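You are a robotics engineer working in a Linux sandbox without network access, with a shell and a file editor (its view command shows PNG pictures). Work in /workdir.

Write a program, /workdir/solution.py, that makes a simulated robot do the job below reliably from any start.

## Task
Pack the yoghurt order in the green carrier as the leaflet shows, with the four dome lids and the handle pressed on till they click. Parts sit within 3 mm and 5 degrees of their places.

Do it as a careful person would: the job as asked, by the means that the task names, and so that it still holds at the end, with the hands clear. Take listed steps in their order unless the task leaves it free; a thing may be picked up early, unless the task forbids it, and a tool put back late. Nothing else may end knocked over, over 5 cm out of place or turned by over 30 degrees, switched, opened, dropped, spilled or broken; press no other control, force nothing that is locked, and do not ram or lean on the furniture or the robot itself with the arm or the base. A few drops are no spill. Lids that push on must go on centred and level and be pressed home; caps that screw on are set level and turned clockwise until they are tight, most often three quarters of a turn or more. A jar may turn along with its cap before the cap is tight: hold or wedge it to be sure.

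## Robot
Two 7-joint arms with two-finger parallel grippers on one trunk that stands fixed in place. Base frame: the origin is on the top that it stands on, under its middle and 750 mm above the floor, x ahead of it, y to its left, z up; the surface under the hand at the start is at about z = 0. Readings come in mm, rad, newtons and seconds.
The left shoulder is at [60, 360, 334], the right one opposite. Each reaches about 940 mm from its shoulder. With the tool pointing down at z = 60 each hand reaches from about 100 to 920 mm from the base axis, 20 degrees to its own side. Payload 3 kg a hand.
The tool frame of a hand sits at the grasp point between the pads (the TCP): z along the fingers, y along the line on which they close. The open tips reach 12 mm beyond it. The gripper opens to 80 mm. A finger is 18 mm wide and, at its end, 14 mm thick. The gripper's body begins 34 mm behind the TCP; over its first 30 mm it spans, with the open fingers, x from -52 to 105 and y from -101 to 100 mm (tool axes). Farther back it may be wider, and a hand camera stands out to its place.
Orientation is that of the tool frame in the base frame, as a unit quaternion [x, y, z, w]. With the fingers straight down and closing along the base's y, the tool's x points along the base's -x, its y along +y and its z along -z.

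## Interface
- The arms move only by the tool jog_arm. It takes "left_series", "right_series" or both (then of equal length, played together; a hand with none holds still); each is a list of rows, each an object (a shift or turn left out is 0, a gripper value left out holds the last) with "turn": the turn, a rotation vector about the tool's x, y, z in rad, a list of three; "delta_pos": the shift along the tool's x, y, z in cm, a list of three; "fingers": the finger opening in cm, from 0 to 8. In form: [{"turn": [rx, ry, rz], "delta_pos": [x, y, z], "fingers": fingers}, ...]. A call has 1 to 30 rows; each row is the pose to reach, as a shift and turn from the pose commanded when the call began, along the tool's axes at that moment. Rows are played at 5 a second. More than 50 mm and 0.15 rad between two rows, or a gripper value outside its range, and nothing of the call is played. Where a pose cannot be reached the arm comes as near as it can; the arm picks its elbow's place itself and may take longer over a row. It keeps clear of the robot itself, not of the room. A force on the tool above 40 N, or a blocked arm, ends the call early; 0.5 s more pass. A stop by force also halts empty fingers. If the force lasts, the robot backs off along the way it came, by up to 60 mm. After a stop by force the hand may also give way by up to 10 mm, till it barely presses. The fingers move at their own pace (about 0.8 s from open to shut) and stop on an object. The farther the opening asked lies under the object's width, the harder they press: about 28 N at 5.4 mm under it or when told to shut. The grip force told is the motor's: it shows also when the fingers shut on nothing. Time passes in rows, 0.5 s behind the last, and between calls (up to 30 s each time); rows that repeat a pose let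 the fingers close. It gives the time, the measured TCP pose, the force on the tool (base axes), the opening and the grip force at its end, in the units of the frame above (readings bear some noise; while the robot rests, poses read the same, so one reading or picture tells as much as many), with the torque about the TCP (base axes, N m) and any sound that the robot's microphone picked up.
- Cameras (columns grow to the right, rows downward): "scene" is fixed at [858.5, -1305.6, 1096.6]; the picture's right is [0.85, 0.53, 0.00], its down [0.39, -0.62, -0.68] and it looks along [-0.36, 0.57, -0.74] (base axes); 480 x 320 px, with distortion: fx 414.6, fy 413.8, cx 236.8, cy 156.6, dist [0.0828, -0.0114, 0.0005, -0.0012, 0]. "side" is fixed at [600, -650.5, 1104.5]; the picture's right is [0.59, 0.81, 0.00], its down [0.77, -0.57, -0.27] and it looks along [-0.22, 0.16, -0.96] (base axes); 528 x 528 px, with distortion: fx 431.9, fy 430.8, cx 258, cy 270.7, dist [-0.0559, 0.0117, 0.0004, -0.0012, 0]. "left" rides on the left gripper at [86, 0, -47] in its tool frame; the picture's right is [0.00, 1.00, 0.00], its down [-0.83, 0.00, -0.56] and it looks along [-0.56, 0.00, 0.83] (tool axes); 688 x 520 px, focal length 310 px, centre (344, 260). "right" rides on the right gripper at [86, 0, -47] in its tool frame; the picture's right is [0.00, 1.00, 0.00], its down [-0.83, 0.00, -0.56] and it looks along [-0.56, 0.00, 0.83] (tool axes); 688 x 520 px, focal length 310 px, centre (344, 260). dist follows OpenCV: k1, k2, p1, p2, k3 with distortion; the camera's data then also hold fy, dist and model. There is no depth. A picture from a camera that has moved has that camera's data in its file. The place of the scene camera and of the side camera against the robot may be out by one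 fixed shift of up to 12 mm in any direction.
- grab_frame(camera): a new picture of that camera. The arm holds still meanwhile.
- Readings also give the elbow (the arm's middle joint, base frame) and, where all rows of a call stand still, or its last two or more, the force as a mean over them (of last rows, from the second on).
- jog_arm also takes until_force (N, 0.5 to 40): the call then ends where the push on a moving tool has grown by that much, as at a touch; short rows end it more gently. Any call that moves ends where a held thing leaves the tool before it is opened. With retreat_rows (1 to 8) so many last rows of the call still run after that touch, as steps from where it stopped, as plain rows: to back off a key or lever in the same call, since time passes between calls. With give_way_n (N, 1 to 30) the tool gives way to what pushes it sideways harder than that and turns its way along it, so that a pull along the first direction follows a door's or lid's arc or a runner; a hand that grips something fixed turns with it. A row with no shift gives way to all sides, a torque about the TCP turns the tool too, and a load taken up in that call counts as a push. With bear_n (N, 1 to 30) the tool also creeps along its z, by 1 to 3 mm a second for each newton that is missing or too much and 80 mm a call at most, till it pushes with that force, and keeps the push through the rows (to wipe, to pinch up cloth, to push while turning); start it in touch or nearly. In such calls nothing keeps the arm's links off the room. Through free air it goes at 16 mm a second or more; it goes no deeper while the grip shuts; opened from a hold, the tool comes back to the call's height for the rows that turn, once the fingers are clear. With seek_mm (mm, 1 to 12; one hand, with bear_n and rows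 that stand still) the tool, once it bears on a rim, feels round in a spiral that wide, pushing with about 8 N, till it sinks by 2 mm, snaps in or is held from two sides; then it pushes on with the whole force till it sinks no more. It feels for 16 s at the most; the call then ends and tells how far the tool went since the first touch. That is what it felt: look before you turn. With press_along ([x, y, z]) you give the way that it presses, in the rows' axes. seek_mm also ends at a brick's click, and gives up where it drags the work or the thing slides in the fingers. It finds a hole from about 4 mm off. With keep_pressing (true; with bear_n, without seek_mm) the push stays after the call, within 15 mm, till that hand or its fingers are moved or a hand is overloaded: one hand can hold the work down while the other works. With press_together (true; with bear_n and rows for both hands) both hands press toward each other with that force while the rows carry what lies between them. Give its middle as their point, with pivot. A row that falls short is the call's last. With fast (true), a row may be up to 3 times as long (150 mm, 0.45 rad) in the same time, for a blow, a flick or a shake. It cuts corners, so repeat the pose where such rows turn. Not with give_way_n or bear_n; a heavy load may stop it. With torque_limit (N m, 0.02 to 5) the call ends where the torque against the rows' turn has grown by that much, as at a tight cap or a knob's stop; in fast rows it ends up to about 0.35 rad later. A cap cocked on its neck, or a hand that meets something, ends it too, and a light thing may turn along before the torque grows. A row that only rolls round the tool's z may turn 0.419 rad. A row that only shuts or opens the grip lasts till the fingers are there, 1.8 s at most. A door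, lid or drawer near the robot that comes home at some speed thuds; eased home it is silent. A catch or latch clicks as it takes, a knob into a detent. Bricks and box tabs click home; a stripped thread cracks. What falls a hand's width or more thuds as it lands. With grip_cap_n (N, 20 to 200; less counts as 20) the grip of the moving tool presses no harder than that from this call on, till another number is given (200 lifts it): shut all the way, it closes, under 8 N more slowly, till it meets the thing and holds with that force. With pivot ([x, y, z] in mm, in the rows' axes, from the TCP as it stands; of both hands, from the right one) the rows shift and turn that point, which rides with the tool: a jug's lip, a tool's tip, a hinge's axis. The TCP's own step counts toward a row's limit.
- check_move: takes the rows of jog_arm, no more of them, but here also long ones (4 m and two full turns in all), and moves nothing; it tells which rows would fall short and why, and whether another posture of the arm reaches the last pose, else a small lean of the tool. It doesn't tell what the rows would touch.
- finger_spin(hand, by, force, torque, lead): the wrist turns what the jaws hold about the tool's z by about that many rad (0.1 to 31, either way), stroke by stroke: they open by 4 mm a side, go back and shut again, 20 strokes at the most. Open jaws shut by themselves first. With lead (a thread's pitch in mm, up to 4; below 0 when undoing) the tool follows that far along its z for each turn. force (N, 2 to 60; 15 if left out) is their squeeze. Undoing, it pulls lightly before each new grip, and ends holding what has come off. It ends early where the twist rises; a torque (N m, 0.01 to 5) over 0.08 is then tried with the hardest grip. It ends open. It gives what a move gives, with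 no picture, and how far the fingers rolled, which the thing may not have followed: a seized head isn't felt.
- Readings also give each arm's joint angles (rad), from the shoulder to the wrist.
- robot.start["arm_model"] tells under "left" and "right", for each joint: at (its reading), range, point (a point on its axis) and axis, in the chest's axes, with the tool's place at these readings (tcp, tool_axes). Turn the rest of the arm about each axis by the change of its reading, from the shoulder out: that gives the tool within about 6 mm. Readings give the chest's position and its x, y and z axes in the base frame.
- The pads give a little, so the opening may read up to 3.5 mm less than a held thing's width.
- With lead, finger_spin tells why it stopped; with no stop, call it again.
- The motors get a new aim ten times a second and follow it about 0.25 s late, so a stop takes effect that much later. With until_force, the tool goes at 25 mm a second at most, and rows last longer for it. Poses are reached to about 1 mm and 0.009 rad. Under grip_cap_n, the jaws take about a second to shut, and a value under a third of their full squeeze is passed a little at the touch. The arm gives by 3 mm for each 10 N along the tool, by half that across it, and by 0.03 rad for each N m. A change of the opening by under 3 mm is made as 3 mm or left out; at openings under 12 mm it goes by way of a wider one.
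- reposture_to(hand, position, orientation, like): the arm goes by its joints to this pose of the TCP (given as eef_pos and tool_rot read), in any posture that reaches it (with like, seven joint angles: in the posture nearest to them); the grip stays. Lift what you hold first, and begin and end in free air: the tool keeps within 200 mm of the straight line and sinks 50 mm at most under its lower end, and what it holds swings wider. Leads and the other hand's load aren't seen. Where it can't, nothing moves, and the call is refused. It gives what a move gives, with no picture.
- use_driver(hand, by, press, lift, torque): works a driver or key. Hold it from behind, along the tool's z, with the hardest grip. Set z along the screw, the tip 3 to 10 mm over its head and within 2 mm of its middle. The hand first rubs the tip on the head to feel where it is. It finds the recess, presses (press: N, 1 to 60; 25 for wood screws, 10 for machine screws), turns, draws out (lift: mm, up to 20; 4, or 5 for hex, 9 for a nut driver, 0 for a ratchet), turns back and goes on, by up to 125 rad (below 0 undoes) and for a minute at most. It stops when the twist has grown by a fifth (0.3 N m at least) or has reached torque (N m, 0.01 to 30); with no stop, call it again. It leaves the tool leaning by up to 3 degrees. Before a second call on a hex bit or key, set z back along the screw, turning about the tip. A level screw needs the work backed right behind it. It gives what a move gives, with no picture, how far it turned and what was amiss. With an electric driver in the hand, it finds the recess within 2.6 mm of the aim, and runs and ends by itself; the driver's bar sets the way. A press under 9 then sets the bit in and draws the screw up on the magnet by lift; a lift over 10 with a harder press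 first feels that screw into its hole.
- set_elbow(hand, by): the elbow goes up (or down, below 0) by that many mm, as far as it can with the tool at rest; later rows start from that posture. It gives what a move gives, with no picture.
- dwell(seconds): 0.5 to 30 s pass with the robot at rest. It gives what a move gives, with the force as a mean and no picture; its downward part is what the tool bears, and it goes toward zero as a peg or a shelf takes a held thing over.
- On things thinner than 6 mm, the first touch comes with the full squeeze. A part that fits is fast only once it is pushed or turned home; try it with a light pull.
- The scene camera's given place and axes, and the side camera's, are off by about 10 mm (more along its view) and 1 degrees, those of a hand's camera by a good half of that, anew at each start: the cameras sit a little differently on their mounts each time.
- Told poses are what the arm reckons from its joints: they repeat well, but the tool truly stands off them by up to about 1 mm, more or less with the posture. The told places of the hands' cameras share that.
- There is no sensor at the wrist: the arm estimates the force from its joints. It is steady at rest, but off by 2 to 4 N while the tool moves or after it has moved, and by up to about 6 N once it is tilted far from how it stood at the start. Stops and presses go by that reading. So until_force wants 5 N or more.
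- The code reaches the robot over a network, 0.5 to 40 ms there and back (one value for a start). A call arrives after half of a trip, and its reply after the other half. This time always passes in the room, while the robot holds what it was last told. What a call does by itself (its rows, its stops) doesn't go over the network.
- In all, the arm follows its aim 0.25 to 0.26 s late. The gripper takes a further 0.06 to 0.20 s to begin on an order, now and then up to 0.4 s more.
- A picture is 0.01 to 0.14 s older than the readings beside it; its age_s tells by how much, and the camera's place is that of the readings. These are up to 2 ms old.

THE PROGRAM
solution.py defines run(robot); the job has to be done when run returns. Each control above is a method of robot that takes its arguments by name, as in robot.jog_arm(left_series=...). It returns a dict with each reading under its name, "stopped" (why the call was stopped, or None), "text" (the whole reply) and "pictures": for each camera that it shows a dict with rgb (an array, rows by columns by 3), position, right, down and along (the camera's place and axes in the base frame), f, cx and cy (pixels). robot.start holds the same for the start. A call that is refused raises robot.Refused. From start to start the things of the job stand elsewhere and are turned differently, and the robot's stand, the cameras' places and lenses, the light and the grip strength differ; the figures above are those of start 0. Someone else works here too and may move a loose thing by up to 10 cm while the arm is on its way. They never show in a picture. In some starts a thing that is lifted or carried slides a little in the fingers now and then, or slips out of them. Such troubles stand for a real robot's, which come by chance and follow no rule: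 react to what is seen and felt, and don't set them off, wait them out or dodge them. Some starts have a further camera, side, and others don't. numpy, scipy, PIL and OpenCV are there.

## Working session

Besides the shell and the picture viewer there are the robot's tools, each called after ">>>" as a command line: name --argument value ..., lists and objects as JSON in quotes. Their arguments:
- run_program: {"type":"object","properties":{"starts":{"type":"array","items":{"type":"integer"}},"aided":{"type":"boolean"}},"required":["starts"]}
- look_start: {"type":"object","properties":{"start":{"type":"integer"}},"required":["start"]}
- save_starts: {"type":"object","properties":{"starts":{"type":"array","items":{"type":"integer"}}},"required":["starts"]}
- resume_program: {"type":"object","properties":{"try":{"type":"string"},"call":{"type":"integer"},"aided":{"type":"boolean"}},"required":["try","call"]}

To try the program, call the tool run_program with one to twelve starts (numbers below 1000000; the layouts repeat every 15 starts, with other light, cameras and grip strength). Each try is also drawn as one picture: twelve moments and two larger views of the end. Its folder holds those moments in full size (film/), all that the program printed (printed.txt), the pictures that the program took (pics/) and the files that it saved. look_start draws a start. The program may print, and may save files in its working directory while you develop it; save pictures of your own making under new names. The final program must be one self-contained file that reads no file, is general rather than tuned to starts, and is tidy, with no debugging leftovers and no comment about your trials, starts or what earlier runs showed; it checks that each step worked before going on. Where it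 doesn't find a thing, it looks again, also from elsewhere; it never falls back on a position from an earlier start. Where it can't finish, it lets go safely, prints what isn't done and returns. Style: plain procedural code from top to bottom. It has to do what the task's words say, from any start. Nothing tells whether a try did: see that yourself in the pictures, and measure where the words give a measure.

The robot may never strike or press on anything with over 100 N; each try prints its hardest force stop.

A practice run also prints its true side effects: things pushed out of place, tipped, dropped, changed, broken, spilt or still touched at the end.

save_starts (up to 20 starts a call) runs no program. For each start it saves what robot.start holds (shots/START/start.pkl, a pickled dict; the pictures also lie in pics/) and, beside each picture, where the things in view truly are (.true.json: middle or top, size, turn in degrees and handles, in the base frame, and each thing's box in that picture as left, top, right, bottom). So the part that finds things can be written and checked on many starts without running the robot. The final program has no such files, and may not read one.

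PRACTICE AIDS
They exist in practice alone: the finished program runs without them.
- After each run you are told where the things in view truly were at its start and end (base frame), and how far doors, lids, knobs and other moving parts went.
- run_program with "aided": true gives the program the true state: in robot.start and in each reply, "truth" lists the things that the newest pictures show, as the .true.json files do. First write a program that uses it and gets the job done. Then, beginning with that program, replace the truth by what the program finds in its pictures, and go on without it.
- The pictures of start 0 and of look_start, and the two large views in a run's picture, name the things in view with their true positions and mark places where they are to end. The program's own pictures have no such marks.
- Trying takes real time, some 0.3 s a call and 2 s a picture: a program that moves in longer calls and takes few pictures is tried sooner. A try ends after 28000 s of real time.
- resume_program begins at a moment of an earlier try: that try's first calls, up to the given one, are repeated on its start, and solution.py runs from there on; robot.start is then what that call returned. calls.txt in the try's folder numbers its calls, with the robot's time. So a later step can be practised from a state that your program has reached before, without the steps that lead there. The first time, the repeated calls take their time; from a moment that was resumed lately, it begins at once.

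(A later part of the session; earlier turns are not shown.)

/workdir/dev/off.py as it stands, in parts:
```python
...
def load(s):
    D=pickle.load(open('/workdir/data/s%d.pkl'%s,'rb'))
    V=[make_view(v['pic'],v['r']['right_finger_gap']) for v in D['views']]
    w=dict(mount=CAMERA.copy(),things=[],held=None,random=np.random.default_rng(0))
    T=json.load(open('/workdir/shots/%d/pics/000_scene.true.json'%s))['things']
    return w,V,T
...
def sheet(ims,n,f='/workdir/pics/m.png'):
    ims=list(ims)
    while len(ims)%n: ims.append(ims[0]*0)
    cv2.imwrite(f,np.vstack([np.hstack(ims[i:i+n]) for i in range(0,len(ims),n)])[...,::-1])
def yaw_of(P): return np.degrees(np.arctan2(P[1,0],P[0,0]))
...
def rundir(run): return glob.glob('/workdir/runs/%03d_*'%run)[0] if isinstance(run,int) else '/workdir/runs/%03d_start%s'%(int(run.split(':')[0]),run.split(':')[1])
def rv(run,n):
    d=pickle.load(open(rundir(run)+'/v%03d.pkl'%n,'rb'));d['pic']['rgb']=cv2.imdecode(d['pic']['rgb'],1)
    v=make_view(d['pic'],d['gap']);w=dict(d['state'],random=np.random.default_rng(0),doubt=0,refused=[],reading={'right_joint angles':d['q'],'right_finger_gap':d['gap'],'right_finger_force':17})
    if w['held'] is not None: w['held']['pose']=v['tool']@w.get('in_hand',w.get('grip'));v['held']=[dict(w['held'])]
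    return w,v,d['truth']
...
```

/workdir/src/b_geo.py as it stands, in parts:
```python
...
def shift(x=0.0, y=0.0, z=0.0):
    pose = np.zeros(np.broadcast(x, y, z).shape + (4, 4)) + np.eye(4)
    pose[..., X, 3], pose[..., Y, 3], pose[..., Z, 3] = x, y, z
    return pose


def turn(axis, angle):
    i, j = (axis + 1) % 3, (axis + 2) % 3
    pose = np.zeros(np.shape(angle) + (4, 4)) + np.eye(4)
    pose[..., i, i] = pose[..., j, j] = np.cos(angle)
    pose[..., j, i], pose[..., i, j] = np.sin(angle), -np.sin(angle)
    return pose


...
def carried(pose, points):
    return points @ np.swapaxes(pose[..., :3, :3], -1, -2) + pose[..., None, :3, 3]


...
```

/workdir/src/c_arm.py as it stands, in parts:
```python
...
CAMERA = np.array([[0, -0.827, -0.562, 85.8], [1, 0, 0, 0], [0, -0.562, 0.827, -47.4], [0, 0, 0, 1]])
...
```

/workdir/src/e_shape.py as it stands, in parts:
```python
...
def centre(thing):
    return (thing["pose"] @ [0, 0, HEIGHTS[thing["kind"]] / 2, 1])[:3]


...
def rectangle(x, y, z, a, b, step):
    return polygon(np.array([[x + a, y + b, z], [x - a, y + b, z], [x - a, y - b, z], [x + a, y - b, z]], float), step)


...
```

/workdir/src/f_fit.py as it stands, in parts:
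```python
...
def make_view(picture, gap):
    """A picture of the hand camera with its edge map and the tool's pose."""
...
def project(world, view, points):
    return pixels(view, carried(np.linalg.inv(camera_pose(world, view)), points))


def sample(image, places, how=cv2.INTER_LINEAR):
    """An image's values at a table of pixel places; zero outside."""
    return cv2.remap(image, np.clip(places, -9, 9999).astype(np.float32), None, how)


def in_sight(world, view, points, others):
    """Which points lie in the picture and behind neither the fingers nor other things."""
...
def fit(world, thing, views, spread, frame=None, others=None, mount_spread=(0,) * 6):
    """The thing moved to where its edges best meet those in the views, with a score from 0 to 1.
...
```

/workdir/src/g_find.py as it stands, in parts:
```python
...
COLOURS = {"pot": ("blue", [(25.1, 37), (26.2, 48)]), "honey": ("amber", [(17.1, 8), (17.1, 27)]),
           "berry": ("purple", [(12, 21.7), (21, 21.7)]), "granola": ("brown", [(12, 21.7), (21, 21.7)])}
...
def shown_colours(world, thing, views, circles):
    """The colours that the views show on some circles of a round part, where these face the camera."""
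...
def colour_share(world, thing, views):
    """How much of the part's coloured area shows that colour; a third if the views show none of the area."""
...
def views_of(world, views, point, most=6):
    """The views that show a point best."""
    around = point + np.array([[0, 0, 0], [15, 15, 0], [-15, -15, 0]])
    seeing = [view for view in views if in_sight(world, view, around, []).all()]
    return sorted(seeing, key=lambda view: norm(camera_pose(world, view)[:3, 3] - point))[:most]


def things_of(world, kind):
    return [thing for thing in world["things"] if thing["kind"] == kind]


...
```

View /workdir/pics/m.png

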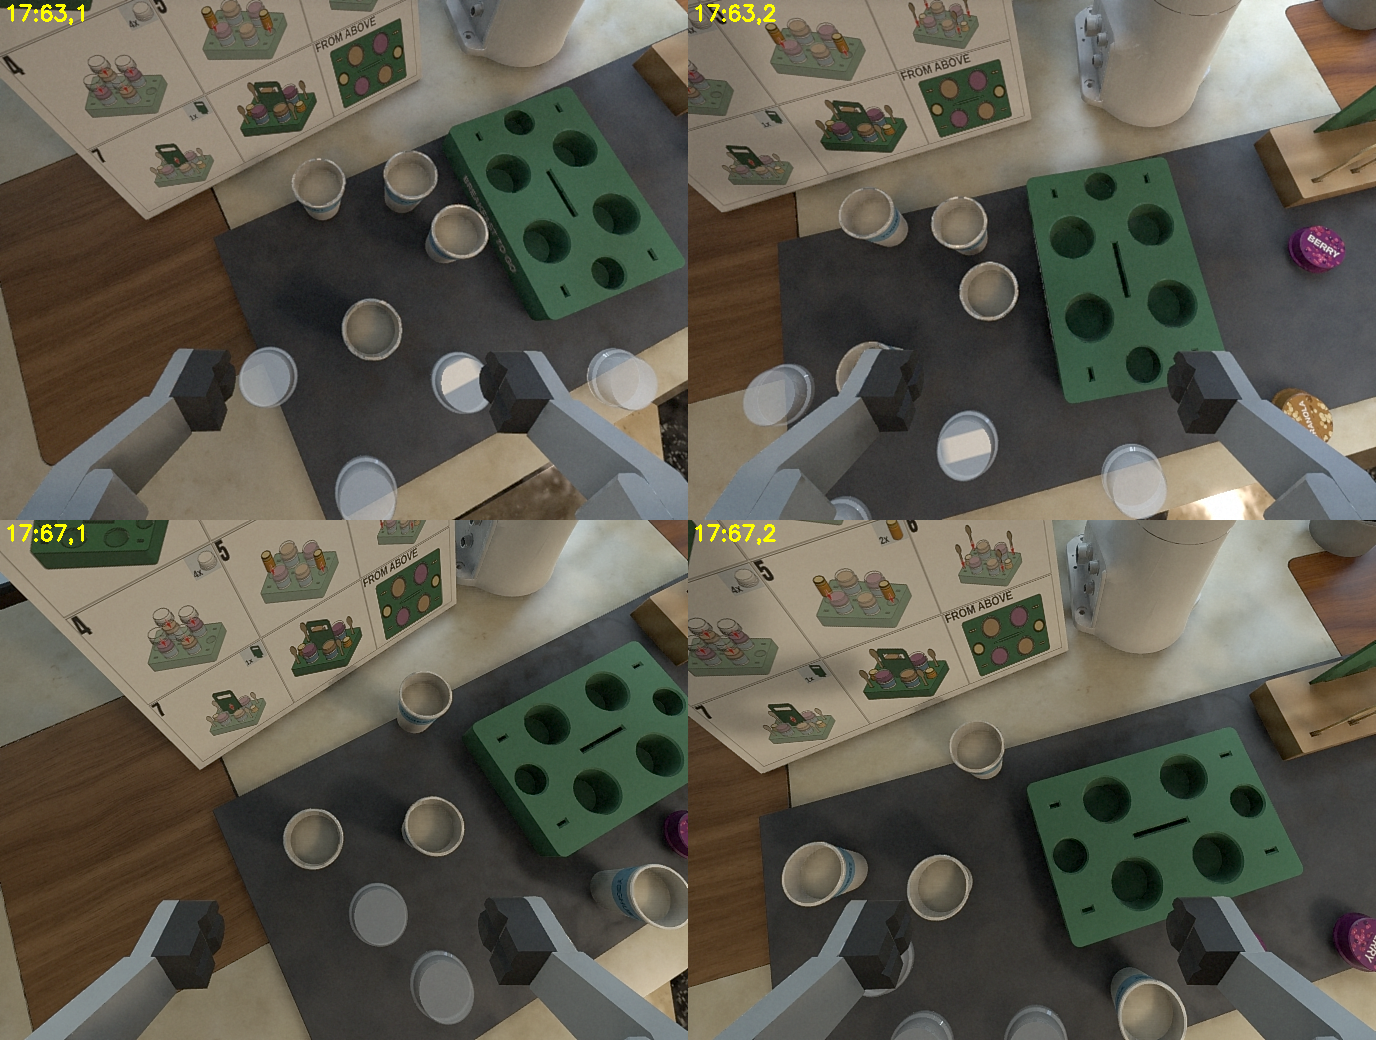

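```bash
cd /workdir && cat > dev/t63.py <<'E'
exec(open('dev/off.py').read())
def survey_of(run):
    n=0
    for l in open(rundir(run)+'/log.txt'):
        t=l.split()
        if len(t)>3 and t[2]=='view': n=int(t[3])
        if len(t)>2 and t[2]=='stock': break
    V=[rv(run,i)[1] for i in range(n+1)];w=rv(run,n+1)[0]
    T={}
    for i in range(n+1):
        for a in rv(run,i)[2] or []: T[(a['name'],tuple(np.round(np.array(a['centre'])/10)))]=a
    return w,V,list(T.values())
if __name__=='__main__' and len(sys.argv)>1 and sys.argv[0].endswith('t63.py'):
  for run in sys.argv[1:]:
    w,V,T=survey_of(run);w['things']=[t for t in w['things'] if t['kind']!='pot']
    for a in T:
        if a['name']=='yoghurt pot' and a['tilt']<5:
            t=dict(kind='pot',pose=shift(*a['centre'][:2],8));near=views_of(w,V,centre(t));t=fit(w,t,near,[3,3,2,3,3,0])
            c=shown_colours(w,t,near,COLOURS['pot'][1]);c2=shown_colours(w,t,near,[(22.8,15)])
            print(run,centre(t),'%.2f'%t['score'],len(c),np.median(c,0),'white',np.median(c2,0) if len(c2) else None,'share %.2f'%colour_share(w,t,near))
E
OMP_NUM_THREADS=1 python3 dev/t63.py 17:63 17:67 17:60 17:62; ls runs | wc -l; ls shots | wc -l; ls data | wc -l
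```

```text
17:63 [ 230.7  -646.     38.95] 0.59 52 [46.07 58.66 61.13] white [75.06 67.58 54.99] share 0.04
17:63 [ 195.73 -740.59   37.87] 0.61 58 [49.86 64.78 66.16] white [81.31 71.6  58.68] share 0.10
17:63 [ 309.54 -630.78   38.79] 0.66 27 [48.88 61.42 62.65] white [81.56 70.64 57.42] share 0.03
17:63 [ 358.53 -758.53   37.57] 0.62 27 [43.79 58.38 63.61] white [77.72 69.46 59.44] share 0.37
17:67 [ 231.32 -619.68   38.37] 0.65 60 [54.33 71.62 72.27] white [86.17 77.34 61.93] share 0.03
17:67 [ 317.6  -795.35   38.7 ] 0.74 14 [56.57 72.36 72.65] white [89.52 80.26 64.17] share 0.06
17:67 [ 359.28 -683.87   38.49] 0.71 38 [53.54 73.4  76.29] white [84.31 78.62 66.47] share 0.37
17:67 [ 509.12 -527.02   39.17] 0.74 10 [35.76 54.75 62.37] white [40.66 47.21 43.9 ] share 0.85
17:60 [ 238.86 -774.9    37.98] 0.60 50 [47.08 66.68 75.87] white [71.92 73.79 68.53] share 0.94
17:60 [ 251.22 -617.86   38.64] 0.62 57 [47.96 71.11 81.29] white [73.37 75.46 69.87] share 0.92
17:60 [ 360.5  -671.78   38.2 ] 0.66 48 [45.24 69.79 84.19] white [77.21 78.67 74.87] share 0.96
17:60 [ 403.69 -822.99   38.12] 0.70 12 [41.79 62.66 72.72] white [69.45 71.58 67.61] share 0.87
17:62 [ 241.81 -809.31   39.33] 0.55 36 [55.3  72.39 85.45] white [87.18 82.63 77.81] share 0.59
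17:62 [ 356.39 -635.9    38.4 ] 0.54 49 [46.95 66.03 78.95] white [78.82 75.2  70.66] share 0.83
17:62 [ 363.38 -735.     38.35] 0.53 29 [50.43 72.21 86.97] white [87.55 83.14 79.5 ] share 0.78
73
15
32
```

>>> save_starts --starts '[100,101,102,103,104,105,106,107,108,109,110,111,112,113,114,115,116,117,118,119]'

```text
shots/100: start.pkl, pics/000_scene.true.json, pics/000_right.true.json, pics/000_left.true.json, pics/000_side.true.json
shots/101: start.pkl, pics/000_scene.true.json, pics/000_right.true.json, pics/000_left.true.json, pics/000_side.true.json
shots/102: start.pkl, pics/000_scene.true.json, pics/000_right.true.json, pics/000_left.true.json, pics/000_side.true.json
shots/103: start.pkl, pics/000_scene.true.json, pics/000_right.true.json, pics/000_left.true.json, pics/000_side.true.json
shots/104: start.pkl, pics/000_scene.true.json, pics/000_right.true.json, pics/000_left.true.json, pics/000_side.true.json
shots/105: start.pkl, pics/000_scene.true.json, pics/000_right.true.json, pics/000_left.true.json, pics/000_side.true.json
shots/106: start.pkl, pics/000_scene.true.json, pics/000_right.true.json, pics/000_left.true.json, pics/000_side.true.json
shots/107: start.pkl, pics/000_scene.true.json, pics/000_right.true.json, pics/000_left.true.json, pics/000_side.true.json
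shots/108: start.pkl, pics/000_scene.true.json, pics/000_right.true.json, pics/000_left.true.json, pics/000_side.true.json
shots/109: start.pkl, pics/000_scene.true.json, pics/000_right.true.json, pics/000_left.true.json, pics/000_side.true.json
shots/110: start.pkl, pics/000_scene.true.json, pics/000_right.true.json, pics/000_left.true.json, pics/000_side.true.json
shots/111: start.pkl, pics/000_scene.true.json, pics/000_right.true.json, pics/000_left.true.json, pics/000_side.true.json
shots/112: start.pkl, pics/000_scene.true.json, pics/000_right.true.json, pics/000_left.true.json, pics/000_side.true.json
shots/113: start.pkl, pics/000_scene.true.json, pics/000_right.true.json, pics/000_left.true.json, pics/000_side.true.json
shots/114: start.pkl, pics/000_scene.true.json, pics/000_right.true.json, pics/000_left.true.json, pics/000_side.true.json
shots/115: start.pkl, pics/000_scene.true.json, pics/000_right.true.json, pics/000_left.true.json, pics/000_side.true.json
shots/116: start.pkl, pics/000_scene.true.json, pics/000_right.true.json, pics/000_left.true.json, pics/000_side.true.json
shots/117: start.pkl, pics/000_scene.true.json, pics/000_right.true.json, pics/000_left.true.json, pics/000_side.true.json
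shots/118: start.pkl, pics/000_scene.true.json, pics/000_right.true.json, pics/000_left.true.json, pics/000_side.true.json
shots/119: start.pkl, pics/000_scene.true.json, pics/000_right.true.json, pics/000_left.true.json, pics/000_side.true.json
```

```bash
cd /workdir && ls shots shots/100 shots/100/pics; head -c 900 shots/100/pics/000_right.true.json; ls data | head -40
```

```text
shots:
0
1
10
100
101
102
103
104
105
106
107
108
109
11
110
111
112
113
114
115
116
117
118
119
12
13
14
2
3
4
5
6
7
8
9

shots/100:
pics
start.pkl

shots/100/pics:
000_left.json
000_left.png
000_left.true.json
000_right.json
000_right.png
000_right.true.json
000_scene.json
000_scene.png
000_scene.true.json
000_side.json
000_side.png
000_side.true.json
{"time_s": 0.0, "things": [{"name": "pot carrier", "centre": [395.0, -460.0, 25.0], "size": [250.0, 170.0, 34.0], "yaw": 170.0, "tilt": 0, "foot_top_z": [8.0, 42.0], "box": [276, 43, 475, 288]}, {"name": "yoghurt pot", "centre": [172.0, -652.0, 38.0], "size": [58.0, 58.0, 60.0], "yaw": 107.0, "tilt": 0, "foot_top_z": [8.0, 68.0]}, {"name": "granola tub", "centre": [331.0, -257.0, 19.0], "size": [57.0, 57.0, 22.0], "yaw": 60.0, "tilt": 0, "foot_top_z": [8.0, 30.0], "box": [523, 95, 585, 153]}, {"name": "birch spoon", "centre": [259.0, -243.0, 62.0], "size": [24.0, 2.0, 100.0], "yaw": 90.0, "tilt": 0, "foot_top_z": [12.0, 112.0], "box": [604, 38, 688, 44]}, {"name": "yoghurt pot", "centre": [193.0, -557.0, 38.0], "size": [58.0, 58.0, 60.0], "yaw": 83.0, "tilt": 0, "foot_top_z": [8.0, 68.0]}, {"name": "berry tub", "centre": [437.0, -278.0, 19.0], "size": [57.0, 57.0, 22.0], "yaw": -172.0, "cal.pkl
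cal0.pkl
s0.pkl
s1.pkl
s10.pkl
s11.pkl
s12.pkl
s13.pkl
s14.pkl
s2.pkl
s3.pkl
s4.pkl
s5.pkl
s6.pkl
s7.pkl
s8.pkl
s9.pkl
w0.pkl
w1.pkl
w10.pkl
w11.pkl
w12.pkl
w13.pkl
w14.pkl
w2.pkl
w3.pkl
w4.pkl
w5.pkl
w6.pkl
w7.pkl
w8.pkl
w9.pkl
```

>>> save_starts --starts '[120,121,122,123,124,125,126,127,128,129,130,131,132,133,134,135,136,137,138,139]'

```text
shots/120: start.pkl, pics/000_scene.true.json, pics/000_right.true.json, pics/000_left.true.json, pics/000_side.true.json
shots/121: start.pkl, pics/000_scene.true.json, pics/000_right.true.json, pics/000_left.true.json, pics/000_side.true.json
shots/122: start.pkl, pics/000_scene.true.json, pics/000_right.true.json, pics/000_left.true.json, pics/000_side.true.json
shots/123: start.pkl, pics/000_scene.true.json, pics/000_right.true.json, pics/000_left.true.json, pics/000_side.true.json
shots/124: start.pkl, pics/000_scene.true.json, pics/000_right.true.json, pics/000_left.true.json, pics/000_side.true.json
shots/125: start.pkl, pics/000_scene.true.json, pics/000_right.true.json, pics/000_left.true.json, pics/000_side.true.json
shots/126: start.pkl, pics/000_scene.true.json, pics/000_right.true.json, pics/000_left.true.json, pics/000_side.true.json
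shots/127: start.pkl, pics/000_scene.true.json, pics/000_right.true.json, pics/000_left.true.json, pics/000_side.true.json
shots/128: start.pkl, pics/000_scene.true.json, pics/000_right.true.json, pics/000_left.true.json, pics/000_side.true.json
shots/129: start.pkl, pics/000_scene.true.json, pics/000_right.true.json, pics/000_left.true.json, pics/000_side.true.json
shots/130: start.pkl, pics/000_scene.true.json, pics/000_right.true.json, pics/000_left.true.json, pics/000_side.true.json
shots/131: start.pkl, pics/000_scene.true.json, pics/000_right.true.json, pics/000_left.true.json, pics/000_side.true.json
shots/132: start.pkl, pics/000_scene.true.json, pics/000_right.true.json, pics/000_left.true.json, pics/000_side.true.json
shots/133: start.pkl, pics/000_scene.true.json, pics/000_right.true.json, pics/000_left.true.json, pics/000_side.true.json
shots/134: start.pkl, pics/000_scene.true.json, pics/000_right.true.json, pics/000_left.true.json, pics/000_side.true.json
shots/135: start.pkl, pics/000_scene.true.json, pics/000_right.true.json, pics/000_left.true.json, pics/000_side.true.json
shots/136: start.pkl, pics/000_scene.true.json, pics/000_right.true.json, pics/000_left.true.json, pics/000_side.true.json
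shots/137: start.pkl, pics/000_scene.true.json, pics/000_right.true.json, pics/000_left.true.json, pics/000_side.true.json
shots/138: start.pkl, pics/000_scene.true.json, pics/000_right.true.json, pics/000_left.true.json, pics/000_side.true.json
shots/139: start.pkl, pics/000_scene.true.json, pics/000_right.true.json, pics/000_left.true.json, pics/000_side.true.json
```

>>> save_starts --starts '[140,141,142,143,144,145,146,147,148,149,150,151,152,153,154,155,156,157,158,159]'

```text
shots/140: start.pkl, pics/000_scene.true.json, pics/000_right.true.json, pics/000_left.true.json, pics/000_side.true.json
shots/141: start.pkl, pics/000_scene.true.json, pics/000_right.true.json, pics/000_left.true.json, pics/000_side.true.json
shots/142: start.pkl, pics/000_scene.true.json, pics/000_right.true.json, pics/000_left.true.json, pics/000_side.true.json
shots/143: start.pkl, pics/000_scene.true.json, pics/000_right.true.json, pics/000_left.true.json, pics/000_side.true.json
shots/144: start.pkl, pics/000_scene.true.json, pics/000_right.true.json, pics/000_left.true.json, pics/000_side.true.json
shots/145: start.pkl, pics/000_scene.true.json, pics/000_right.true.json, pics/000_left.true.json, pics/000_side.true.json
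shots/146: start.pkl, pics/000_scene.true.json, pics/000_right.true.json, pics/000_left.true.json, pics/000_side.true.json
shots/147: start.pkl, pics/000_scene.true.json, pics/000_right.true.json, pics/000_left.true.json, pics/000_side.true.json
shots/148: start.pkl, pics/000_scene.true.json, pics/000_right.true.json, pics/000_left.true.json, pics/000_side.true.json
shots/149: start.pkl, pics/000_scene.true.json, pics/000_right.true.json, pics/000_left.true.json, pics/000_side.true.json
shots/150: start.pkl, pics/000_scene.true.json, pics/000_right.true.json, pics/000_left.true.json, pics/000_side.true.json
shots/151: start.pkl, pics/000_scene.true.json, pics/000_right.true.json, pics/000_left.true.json, pics/000_side.true.json
shots/152: start.pkl, pics/000_scene.true.json, pics/000_right.true.json, pics/000_left.true.json, pics/000_side.true.json
shots/153: start.pkl, pics/000_scene.true.json, pics/000_right.true.json, pics/000_left.true.json, pics/000_side.true.json
shots/154: start.pkl, pics/000_scene.true.json, pics/000_right.true.json, pics/000_left.true.json, pics/000_side.true.json
shots/155: start.pkl, pics/000_scene.true.json, pics/000_right.true.json, pics/000_left.true.json, pics/000_side.true.json
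shots/156: start.pkl, pics/000_scene.true.json, pics/000_right.true.json, pics/000_left.true.json, pics/000_side.true.json
shots/157: start.pkl, pics/000_scene.true.json, pics/000_right.true.json, pics/000_left.true.json, pics/000_side.true.json
shots/158: start.pkl, pics/000_scene.true.json, pics/000_right.true.json, pics/000_left.true.json, pics/000_side.true.json
shots/159: start.pkl, pics/000_scene.true.json, pics/000_right.true.json, pics/000_left.true.json, pics/000_side.true.json
```

>>> save_starts --starts '[160,161,162,163,164,165,166,167,168,169,170,171,172,173,174,175,176,177,178,179]'

```text
shots/160: start.pkl, pics/000_scene.true.json, pics/000_right.true.json, pics/000_left.true.json, pics/000_side.true.json
shots/161: start.pkl, pics/000_scene.true.json, pics/000_right.true.json, pics/000_left.true.json, pics/000_side.true.json
shots/162: start.pkl, pics/000_scene.true.json, pics/000_right.true.json, pics/000_left.true.json, pics/000_side.true.json
shots/163: start.pkl, pics/000_scene.true.json, pics/000_right.true.json, pics/000_left.true.json, pics/000_side.true.json
shots/164: start.pkl, pics/000_scene.true.json, pics/000_right.true.json, pics/000_left.true.json, pics/000_side.true.json
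shots/165: start.pkl, pics/000_scene.true.json, pics/000_right.true.json, pics/000_left.true.json, pics/000_side.true.json
shots/166: start.pkl, pics/000_scene.true.json, pics/000_right.true.json, pics/000_left.true.json, pics/000_side.true.json
shots/167: start.pkl, pics/000_scene.true.json, pics/000_right.true.json, pics/000_left.true.json, pics/000_side.true.json
shots/168: start.pkl, pics/000_scene.true.json, pics/000_right.true.json, pics/000_left.true.json, pics/000_side.true.json
shots/169: start.pkl, pics/000_scene.true.json, pics/000_right.true.json, pics/000_left.true.json, pics/000_side.true.json
shots/170: start.pkl, pics/000_scene.true.json, pics/000_right.true.json, pics/000_left.true.json, pics/000_side.true.json
shots/171: start.pkl, pics/000_scene.true.json, pics/000_right.true.json, pics/000_left.true.json, pics/000_side.true.json
shots/172: start.pkl, pics/000_scene.true.json, pics/000_right.true.json, pics/000_left.true.json, pics/000_side.true.json
shots/173: start.pkl, pics/000_scene.true.json, pics/000_right.true.json, pics/000_left.true.json, pics/000_side.true.json
shots/174: start.pkl, pics/000_scene.true.json, pics/000_right.true.json, pics/000_left.true.json, pics/000_side.true.json
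shots/175: start.pkl, pics/000_scene.true.json, pics/000_right.true.json, pics/000_left.true.json, pics/000_side.true.json
shots/176: start.pkl, pics/000_scene.true.json, pics/000_right.true.json, pics/000_left.true.json, pics/000_side.true.json
shots/177: start.pkl, pics/000_scene.true.json, pics/000_right.true.json, pics/000_left.true.json, pics/000_side.true.json
shots/178: start.pkl, pics/000_scene.true.json, pics/000_right.true.json, pics/000_left.true.json, pics/000_side.true.json
shots/179: start.pkl, pics/000_scene.true.json, pics/000_right.true.json, pics/000_left.true.json, pics/000_side.true.json
```

>>> save_starts --starts '[180,181,182,183,184,185,186,187,188,189,190,191,192,193,194,195,196,197,63,67]'

```text
shots/180: start.pkl, pics/000_scene.true.json, pics/000_right.true.json, pics/000_left.true.json, pics/000_side.true.json
shots/181: start.pkl, pics/000_scene.true.json, pics/000_right.true.json, pics/000_left.true.json, pics/000_side.true.json
shots/182: start.pkl, pics/000_scene.true.json, pics/000_right.true.json, pics/000_left.true.json, pics/000_side.true.json
shots/183: start.pkl, pics/000_scene.true.json, pics/000_right.true.json, pics/000_left.true.json, pics/000_side.true.json
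shots/184: start.pkl, pics/000_scene.true.json, pics/000_right.true.json, pics/000_left.true.json, pics/000_side.true.json
shots/185: start.pkl, pics/000_scene.true.json, pics/000_right.true.json, pics/000_left.true.json, pics/000_side.true.json
shots/186: start.pkl, pics/000_scene.true.json, pics/000_right.true.json, pics/000_left.true.json, pics/000_side.true.json
shots/187: start.pkl, pics/000_scene.true.json, pics/000_right.true.json, pics/000_left.true.json, pics/000_side.true.json
shots/188: start.pkl, pics/000_scene.true.json, pics/000_right.true.json, pics/000_left.true.json, pics/000_side.true.json
shots/189: start.pkl, pics/000_scene.true.json, pics/000_right.true.json, pics/000_left.true.json, pics/000_side.true.json
shots/190: start.pkl, pics/000_scene.true.json, pics/000_right.true.json, pics/000_left.true.json, pics/000_side.true.json
shots/191: start.pkl, pics/000_scene.true.json, pics/000_right.true.json, pics/000_left.true.json, pics/000_side.true.json
shots/192: start.pkl, pics/000_scene.true.json, pics/000_right.true.json, pics/000_left.true.json, pics/000_side.true.json
shots/193: start.pkl, pics/000_scene.true.json, pics/000_right.true.json, pics/000_left.true.json, pics/000_side.true.json
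shots/194: start.pkl, pics/000_scene.true.json, pics/000_right.true.json, pics/000_left.true.json, pics/000_side.true.json
shots/195: start.pkl, pics/000_scene.true.json, pics/000_right.true.json, pics/000_left.true.json, pics/000_side.true.json
shots/196: start.pkl, pics/000_scene.true.json, pics/000_right.true.json, pics/000_left.true.json, pics/000_side.true.json
shots/197: start.pkl, pics/000_scene.true.json, pics/000_right.true.json, pics/000_left.true.json, pics/000_side.true.json
shots/63: start.pkl, pics/000_scene.true.json, pics/000_right.true.json, pics/000_left.true.json, pics/000_side.true.json
shots/67: start.pkl, pics/000_scene.true.json, pics/000_right.true.json, pics/000_left.true.json, pics/000_side.true.json
```

```bash
cd /workdir && cat > dev/t64.py <<'E'
exec(open('dev/off.py').read())
import os
R=[]
for s in sorted(map(int,os.listdir('shots'))):
    p=pickle.load(open('shots/%d/start.pkl'%s,'rb'))['pictures']['right'];v=make_view(p,80)
    T=json.load(open('shots/%d/pics/000_right.true.json'%s))['things'];c=[a for a in T if a['name']=='pot carrier'][0]
    w=dict(mount=CAMERA,things=[],held=None);P=shift(*c['centre'][:2],8)@turn(Z,np.radians(c['yaw']))
    def med(pts):
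        ok=in_sight(w,v,pts,[]);return np.median(sample(v['colour'],project(w,v,pts)[None])[0][ok],0)
    top=carried(P,np.array([[x,y,34] for x in (-70,-45,-20,0,20,45,70) for y in (-78,78,12,-12)],float))
    g=med(top);m=med(carried(P,rectangle(0,0,0,160,120,8)[0]))
    grey=p['rgb'].astype(np.float32).mean(-1);hp=grey-cv2.GaussianBlur(grey,(0,0),1.2)
    noise=np.median(np.abs(hp));sharp=np.percentile(np.abs(hp),99)/np.percentile(np.abs(grey-cv2.GaussianBlur(grey,(0,0),4)),99)
    R.append((s,*g,*m,noise,sharp,grey.mean(),p['f']))
R=np.array(R);np.save('/tmp/light.npy',R)
def show(name,val):
    o=np.argsort(val);print(name,np.percentile(val,[0,5,50,95,100]),'low',R[o[:6],0].astype(int),'high',R[o[-6:],0].astype(int))
show('carrier g/r',(R[:,2]+4)/(R[:,1]+4));show('carrier g/b',(R[:,2]+4)/(R[:,3]+4));show('carrier g',R[:,2]);show('carrier b/r',(R[:,3]+4)/(R[:,1]+4))
show('mat b/r',R[:,6]/R[:,4]);show('mat g/rb',R[:,5]/np.sqrt(R[:,4]*R[:,6]));show('mat',R[:,5]);show('noise',R[:,7]);show('noise/g',R[:,7]/R[:,2]);show('sharp',R[:,8]);show('mean',R[:,9]);show('f',R[:,10])
for s in (63,67,0): print(R[R[:,0]==s])
E
OMP_NUM_THREADS=1 python3 dev/t64.py
```

```text
carrier g/r [1.2  1.52 1.75 1.88 1.92] low [111 118 102 183 180 148] high [171 125 122 160 158 166]
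carrier g/b [1.07 1.23 1.31 1.37 1.46] low [111 183   9 186   5 136] high [ 63 178 185  14 150  67]
carrier g [ 43.21  60.28  80.71 106.43 122.89] low [109 196 191 177   4 183] high [107 120 157 182 104 193]
carrier b/r [1.09 1.13 1.32 1.5  1.55] low [ 67 102 118 180 150 111] high [138 122 171 125 186 158]
mat b/r [0.88 0.99 1.11 1.26 1.3 ] low [ 67  14 178 150 102  63] high [ 12 125 179 171 122 158]
mat g/rb [0.93 0.99 1.01 1.07 1.33] low [179   5 117 119 167  14] high [192 164 184 130 149 180]
mat [30.31 35.41 48.07 64.56 86.28] low [109   7 196   4  67 185] high [107 193 104 164 130 180]
noise [0.53 0.56 0.87 1.56 1.7 ] low [110 177   1   2  10 171] high [117 136 122 182 131 194]
noise/g [0.01 0.01 0.01 0.02 0.02] low [157 104 125 110   1   2] high [194   7 114 136 196 131]
sharp [0.34 0.35 0.51 0.7  0.74] low [181 178 160 149 175 135] high [170 192 109 183  13 102]
mean [43.95 51.55 62.15 75.43 90.43] low [109  10 114 119 160 189] high [148 120 193   0 157 104]
f [309.6 309.6 309.6 309.6 309.6] low [0 1 2 3 4 5] high [192 193 194 195 196 197]
[[ 63.    42.97  72.42  51.47  44.11  43.75  43.6    1.18   0.53  60.1  309.6 ]]
[[ 67.    42.84  70.96  47.21  35.62  34.38  31.22   0.99   0.63  53.78 309.6 ]]
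[[  0.    60.79 105.34  77.13  59.63  61.71  62.99   0.99   0.57  82.58 309.6 ]]
```

```bash
cd /workdir && cat > dev/t65.py <<'E'
exec(open('dev/off.py').read())
ims=[]
for s in sys.argv[1:]:
    im=cv2.imread('shots/%s/pics/000_right.png'%s)[...,::-1];im=cv2.resize(im,(344,260),interpolation=cv2.INTER_AREA).copy();cv2.putText(im,s,(4,20),0,.7,(255,255,0),2);ims.append(im)
sheet(ims,4)
E
python3 dev/t65.py 111 118 102 183 180 148 109 196 150 178 158 122 181 160 193 131
```

```text
(no output)
```

View /workdir/pics/m.png

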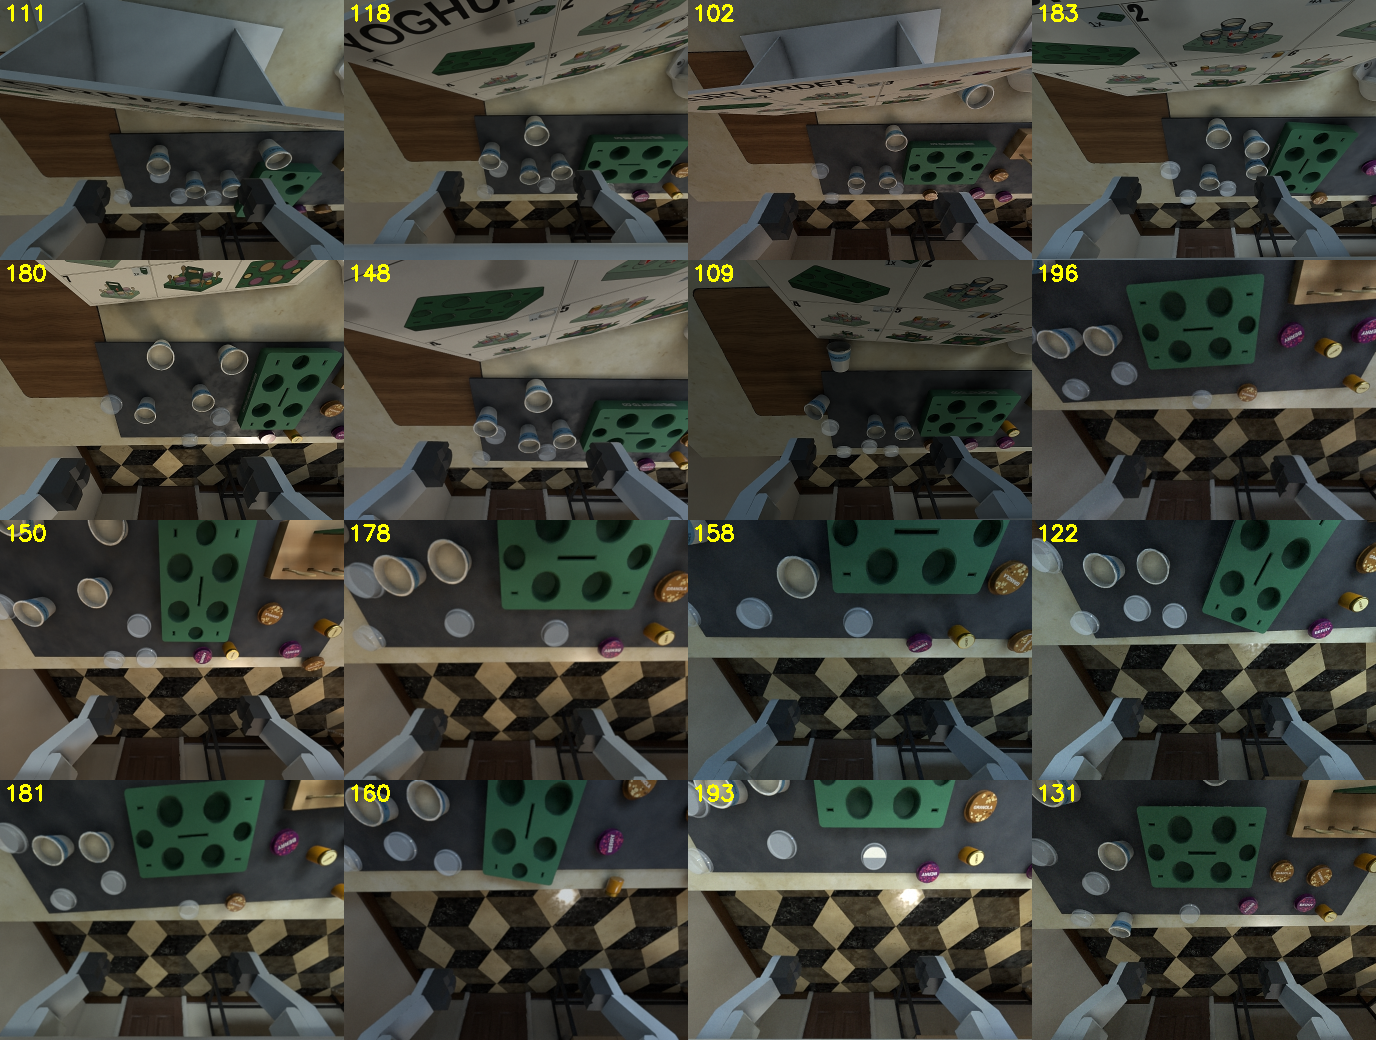

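```bash
cd /workdir && cat > dev/t66.py <<'E'
exec(open('dev/off.py').read())
import os
S=sorted(map(int,os.listdir('shots')))
for L in range(15):
    o=[]
    for s in S:
        if s%15==L:
            d=pickle.load(open('shots/%d/start.pkl'%s,'rb'));T=json.load(open('shots/%d/pics/000_scene.true.json'%s))['things'];c=[a for a in T if a['name']=='pot carrier'][0]
            o.append((tuple(np.round(d['right_eef_pos']).astype(int).tolist()),tuple(np.round(d['left_eef_pos']).astype(int).tolist()),tuple(c['centre'][:2]),c['yaw']))
    print(L,len(o),len(set(o)),list(set(o))[:3])
E
python3 dev/t66.py
```

```text
0 8 8 [((193, -758, 339), (485, -19, 364), (363.0, -453.0), 180.0), ((424, -525, 325), (619, -24, 263), (363.0, -453.0), 180.0), ((412, -543, 367), (485, -21, 280), (363.0, -453.0), 180.0)]
1 8 8 [((433, -513, 334), (554, -81, 297), (361.0, -510.0), 94.0), ((69, -780, 313), (549, -110, 292), (361.0, -510.0), 94.0), ((372, -532, 291), (563, -67, 335), (361.0, -510.0), 94.0)]
2 8 8 [((373, -413, 365), (603, -11, 315), (363.0, -426.0), 160.0), ((406, -544, 334), (560, -87, 267), (363.0, -426.0), 160.0), ((401, -537, 367), (566, -25, 293), (363.0, -426.0), 160.0)]
3 8 8 [((401, -531, 272), (558, -44, 353), (316.0, -489.0), 176.0), ((339, -422, 292), (589, -92, 345), (316.0, -489.0), 176.0), ((323, -460, 301), (574, -64, 340), (315.0, -489.0), 176.0)]
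4 7 7 [((193, -759, 329), (528, -30, 353), (323.0, -461.0), 90.0), ((359, -550, 279), (532, -32, 309), (323.0, -461.0), 90.0), ((428, -488, 352), (600, -108, 296), (323.0, -461.0), 90.0)]
5 7 7 [((444, -483, 366), (569, -29, 345), (370.0, -500.0), 90.0), ((69, -780, 325), (556, -59, 325), (370.0, -500.0), 90.0), ((412, -532, 352), (615, -52, 269), (370.0, -500.0), 90.0)]
6 7 7 [((394, -565, 280), (531, -95, 310), (447.0, -455.0), -4.0), ((351, -500, 337), (615, -63, 310), (447.0, -455.0), -4.0), ((416, -517, 327), (557, -53, 270), (447.0, -455.0), -4.0)]
7 8 8 [((405, -426, 337), (591, -64, 304), (360.0, -453.0), 92.0), ((330, -493, 325), (579, -105, 285), (360.0, -453.0), 92.0), ((392, -458, 280), (554, -78, 353), (360.0, -453.0), 92.0)]
8 7 7 [((330, -466, 355), (553, -90, 326), (308.0, -452.0), 90.0), ((408, -529, 268), (569, -66, 358), (308.0, -452.0), 90.0), ((346, -506, 350), (486, -11, 351), (308.0, -452.0), 90.0)]
9 7 7 [((421, -455, 264), (506, -90, 353), (320.0, -450.0), 90.0), ((351, -481, 278), (591, -38, 348), (320.0, -450.0), 90.0), ((69, -780, 260), (484, -32, 349), (320.0, -450.0), 90.0)]
10 8 8 [((192, -758, 259), (557, -62, 295), (395.0, -460.0), 170.0), ((426, -504, 366), (557, -60, 352), (395.0, -460.0), 170.0), ((456, -486, 346), (554, -84, 354), (395.0, -460.0), 170.0)]
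11 8 8 [((366, -479, 340), (546, -81, 296), (362.0, -483.0), 90.0), ((456, -494, 327), (554, -79, 274), (362.0, -483.0), 90.0), ((69, -780, 294), (483, -47, 360), (362.0, -483.0), 90.0)]
12 8 8 [((69, -780, 262), (550, -39, 286), (370.0, -509.0), 90.0), ((69, -780, 350), (607, -81, 296), (370.0, -509.0), 90.0), ((466, -483, 290), (550, -109, 262), (370.0, -509.0), 90.0)]
13 8 8 [((69, -780, 294), (557, -56, 350), (318.0, -455.0), 90.0), ((69, -780, 274), (558, -44, 319), (318.0, -455.0), 90.0), ((368, -536, 352), (479, -75, 362), (318.0, -455.0), 90.0)]
14 8 8 [((374, -558, 260), (566, 0, 325), (401.0, -442.0), -70.0), ((308, -457, 347), (556, -64, 355), (402.0, -442.0), -70.0), ((440, -498, 366), (532, -61, 346), (402.0, -442.0), -70.0)]
```

```bash
cd /workdir && cat > dev/t67.py <<'E'
exec(open('dev/off.py').read())
import os,collections
S=sorted(map(int,os.listdir('shots')));C=collections.defaultdict(list);P=[];Q=[];L=[]
for s in S:
    d=pickle.load(open('shots/%d/start.pkl'%s,'rb'));p=np.array(d['right_eef_pos']);L.append(d['left_eef_pos'])
    if p[1]<-600 or p[0]<300: C[tuple(np.round(p[:2]/10).astype(int).tolist())].append((s,int(p[2])));Q.append((np.array(d['right_joint angles']),np.array(d['right_tool_rot'])))
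    else: P.append(p)
print(dict(C));print(np.min(P,0),np.max(P,0),np.min(L,0),np.max(L,0));print(*Q[:3],sep='\n')
for s in S[:3]+[111]:
    d=pickle.load(open('shots/%d/start.pkl'%s,'rb'));print(d['chest position'],list(d['pictures']))
for run in ('14:30','14:31','14:32','14:33','14:34','14:35','14:36','14:37','14:38','14:40','14:42','14:44','17:60','17:61','17:62','17:63','17:64','17:65','17:66','17:67','12:0','12:13','12:14','12:24','12:27'):
    l=open(rundir(run)+'/calls.txt').read().split('\n')
    w=rv(run,45)[0];lf=things_of(w,'leaflet')[0]['pose']
    print(run,[x.split()[1] for x in l[:7]],lf[:2,3].round(),round(yaw_of(lf)))
E
python3 dev/t67.py
```

```text
{(7, -78): [(4, 324), (5, 325), (13, 256), (102, 350), (109, 330), (111, 276), (113, 361), (114, 260), (118, 293), (132, 261), (148, 273), (151, 312), (161, 294), (183, 288), (192, 310)], (19, -76): [(124, 301), (130, 258), (136, 288), (180, 339), (184, 328), (187, 255)]}
[ 305.1 -564.6  257.4] [ 481.4 -388.3  367.2] [ 478.8 -119.9  257.9] [644.3   0.1 364.7]
(array([-1.54, -0.38, -0.01,  2.49, -0.  ,  1.03, -1.55]), array([0., 1., 0., 0.]))
(array([-1.55, -0.38, -0.  ,  2.49, -0.  ,  1.03, -1.55]), array([-0.,  1.,  0.,  0.]))
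(array([-1.52, -0.28, -0.04,  2.59, -0.01,  0.83, -1.54]), array([0., 1., 0., 0.]))
[-0.0, -0.0, 333.9] ['scene', 'right', 'left', 'side']
[0.0, 0.1, 333.9] ['scene', 'right', 'left', 'side']
[-0.1, 0.0, 334.2] ['scene', 'right', 'left', 'side']
[0.0, -0.1, 333.9] ['scene', 'right', 'left', 'side']
14:30 ['0.8', '1.5', '4.4', '7.3', '7.3', '8.9', '8.9'] [ 135. -713.] 5
14:31 ['0.8', '1.7', '4.4', '7.3', '7.3', '8.9', '8.9'] [ 165. -800.] 1
14:32 ['0.8', '1.5', '4.3', '7.6', '7.6', '9.4', '9.4'] [  85. -711.] -12
14:33 ['0.8', '1.5', '4.2', '7.3', '7.4', '9.1', '9.1'] [ 102. -742.] 4
14:34 ['1.0', '1.7', '5.2', '7.9', '7.9', '10.3', '10.3'] [ 102. -680.] -4
14:35 ['0.8', '1.5', '4.4', '7.6', '7.6', '9.2', '9.2'] [ 127. -671.] 3
14:36 ['0.8', '1.7', '4.4', '7.3', '7.3', '8.9', '8.9'] [ 162. -817.] -7
14:37 ['1.3', '2.0', '5.1', '8.1', '8.1', '9.9', '9.9'] [ 144. -680.] 10
14:38 ['0.8', '1.5', '4.4', '7.6', '7.6', '9.2', '9.2'] [  79. -685.] -10
14:40 ['1.3', '2.4', '5.4', '8.2', '8.2', '9.8', '9.8'] [  77. -706.] -3
14:42 ['0.8', '1.7', '4.6', '7.4', '7.4', '9.0', '9.0'] [ 176. -812.] 6
14:44 ['1.3', '2.0', '4.6', '7.2', '7.2', '9.6', '9.6'] [  81. -684.] -9
17:60 ['1.2', '2.0', '4.6', '7.6', '7.7', '9.3', '9.4'] [ 134. -713.] 5
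17:61 ['0.8', '1.5', '4.4', '7.1', '7.1', '8.7', '8.7'] [ 162. -801.] 1
17:62 ['1.3', '2.2', '4.8', '7.6', '7.7', '10.0', '10.1'] [  86. -713.] -12
17:63 ['0.9', '1.6', '4.5', '7.8', '7.8', '9.4', '9.4'] [ 103. -741.] 5
17:64 ['1.2', '2.2', '4.9', '7.7', '7.7', '9.3', '9.3'] [ 102. -677.] -3
17:65 ['0.8', '1.7', '4.4', '7.2', '7.2', '9.5', '9.6'] [ 127. -671.] 3
17:66 ['0.7', '1.5', '4.9', '8.2', '8.2', '9.8', '9.8'] [ 162. -821.] -8
17:67 ['1.3', '2.0', '5.1', '8.3', '8.3', '9.9', '10.0'] [ 141. -682.] 10
12:0 ['0.8', '1.5', '4.8', '7.8', '7.8', '10.1', '10.2'] [ 134. -714.] 5
12:13 ['1.2', '2.3', '5.3', '8.8', '8.8', '10.5', '10.5'] [  84. -656.] 14
12:14 ['1.0', '1.9', '4.4', '7.6', '7.6', '9.4', '9.4'] [  81. -685.] -9
12:24 ['0.8', '1.7', '4.8', '7.5', '7.5', '9.9', '9.9'] [ 124. -744.] -2
12:27 ['0.8', '1.7', '4.2', '7.0', '7.1', '9.4', '9.5'] [ 175. -813.] 5
```

```bash
cd /workdir && cat > dev/t68.py <<'E'
exec(open('dev/t63.py').read().split("if __name__")[0])
out={}
for d in sorted(glob.glob('runs/014_*')+glob.glob('runs/017_*')+glob.glob('runs/012_*')+glob.glob('runs/015_*')):
    run='%d:%s'%(int(d.split('/')[-1][:3]),d.split('start')[-1])
    w,V,T=survey_of(run);c=things_of(w,'carrier')[0]
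    def med(pts,V):
        return np.vstack([sample(v['colour'],project(w,v,pts)[None])[0][in_sight(w,v,pts,[])] for v in V if in_sight(w,v,pts,[]).any()])
    near=views_of(w,V,centre(c));o=dict(carrier=med(carried(c['pose'],rectangle(0,0,34,117,77,8)[0]),near),mat=med(carried(c['pose'],rectangle(0,0,0,160,120,8)[0]),near))
    for a in T:
        k=[k for k in COLOURS if NAME[k]==a['name']]
        if k and a['tilt']<5:
            t=dict(kind=k[0],pose=shift(*a['centre'][:2],a['foot_top_z'][0]));near=views_of(w,V,centre(t));t=fit(w,t,near,[3,3,2,3,3,0])
            o.setdefault(k[0],[]).append(shown_colours(w,t,near,COLOURS[k[0]][1]))
    out[run]=o
pickle.dump(out,open('/tmp/col.pkl','wb'))
E
OMP_NUM_THREADS=1 python3 dev/t68.py; cat > dev/t69.py <<'E'
import pickle,numpy as np
np.set_printoptions(precision=2,suppress=True,linewidth=200)
D=pickle.load(open('/tmp/col.pkl','rb'))
G=np.array([np.median(o['carrier'],0) for o in D.values()]);ref=np.median(G/G[:,1:2],0);print(ref,np.percentile(G[:,2]/G[:,0],[0,50,100]),np.percentile(G[:,1],[0,50,100]))
for wb in (0,1):
  for k in ('mat','carrier','pot','honey','berry','granola'):
    R=[]
    for o,g in zip(D.values(),G):
        for c in (o.get(k,[]) if k not in('mat','carrier') else [o[k]]):
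            if len(c)<6: continue
            c=c*(ref/(g/g[1]) if wb else 1)+4;R.append(np.median(np.c_[c[:,0]/c[:,1],c[:,2]/c[:,1],c[:,2]/c[:,0]],0))
    R=np.array(R);print(wb,k,len(R),*[n+str(np.percentile(R[:,i],[0,5,50,95,100])) for i,n in enumerate(('r/g','b/g','b/r'))])
E
python3 dev/t69.py
```

```text
[0.54 1.   0.74] [1.13 1.39 1.53] [45.69 70.04 92.2 ]
0 mat 38 r/g[0.88 0.9  0.93 0.99 1.02] b/g[0.96 0.98 1.05 1.11 1.12] b/r[0.96 0.98 1.14 1.21 1.24]
0 carrier 38 r/g[0.53 0.54 0.56 0.6  0.6 ] b/g[0.68 0.7  0.76 0.79 0.8 ] b/r[1.13 1.2  1.35 1.45 1.47]
0 pot 142 r/g[0.65 0.67 0.72 0.79 0.82] b/g[1.01 1.05 1.14 1.23 1.27] b/r[1.24 1.33 1.6  1.83 1.91]
0 honey 62 r/g[1.26 1.39 1.5  1.66 1.74] b/g[0.16 0.18 0.22 0.26 0.45] b/r[0.11 0.11 0.14 0.18 0.37]
0 berry 59 r/g[1.64 1.79 2.15 2.47 2.55] b/g[1.46 1.51 1.76 2.01 2.04] b/r[0.71 0.77 0.87 0.98 1.03]
0 granola 54 r/g[1.14 1.2  1.29 1.41 1.48] b/g[0.48 0.54 0.6  0.7  0.76] b/r[0.32 0.39 0.47 0.57 0.66]
1 mat 38 r/g[0.91 0.91 0.93 0.97 1.  ] b/g[1.02 1.02 1.06 1.09 1.1 ] b/r[1.07 1.1  1.13 1.17 1.19]
1 carrier 38 r/g[0.55 0.55 0.56 0.57 0.58] b/g[0.74 0.75 0.76 0.77 0.77] b/r[1.33 1.34 1.36 1.37 1.39]
1 pot 142 r/g[0.62 0.68 0.72 0.75 0.79] b/g[1.03 1.08 1.15 1.22 1.26] b/r[1.31 1.46 1.6  1.76 2.04]
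1 honey 62 r/g[1.33 1.38 1.49 1.59 1.71] b/g[0.17 0.18 0.22 0.26 0.46] b/r[0.11 0.12 0.15 0.18 0.36]
1 berry 59 r/g[1.69 1.8  2.12 2.41 2.57] b/g[1.5  1.53 1.77 2.   2.2 ] b/r[0.81 0.84 0.88 0.95 1.03]
1 granola 54 r/g[1.19 1.21 1.29 1.37 1.43] b/g[0.54 0.57 0.61 0.67 0.73] b/r[0.39 0.42 0.48 0.55 0.62]
```

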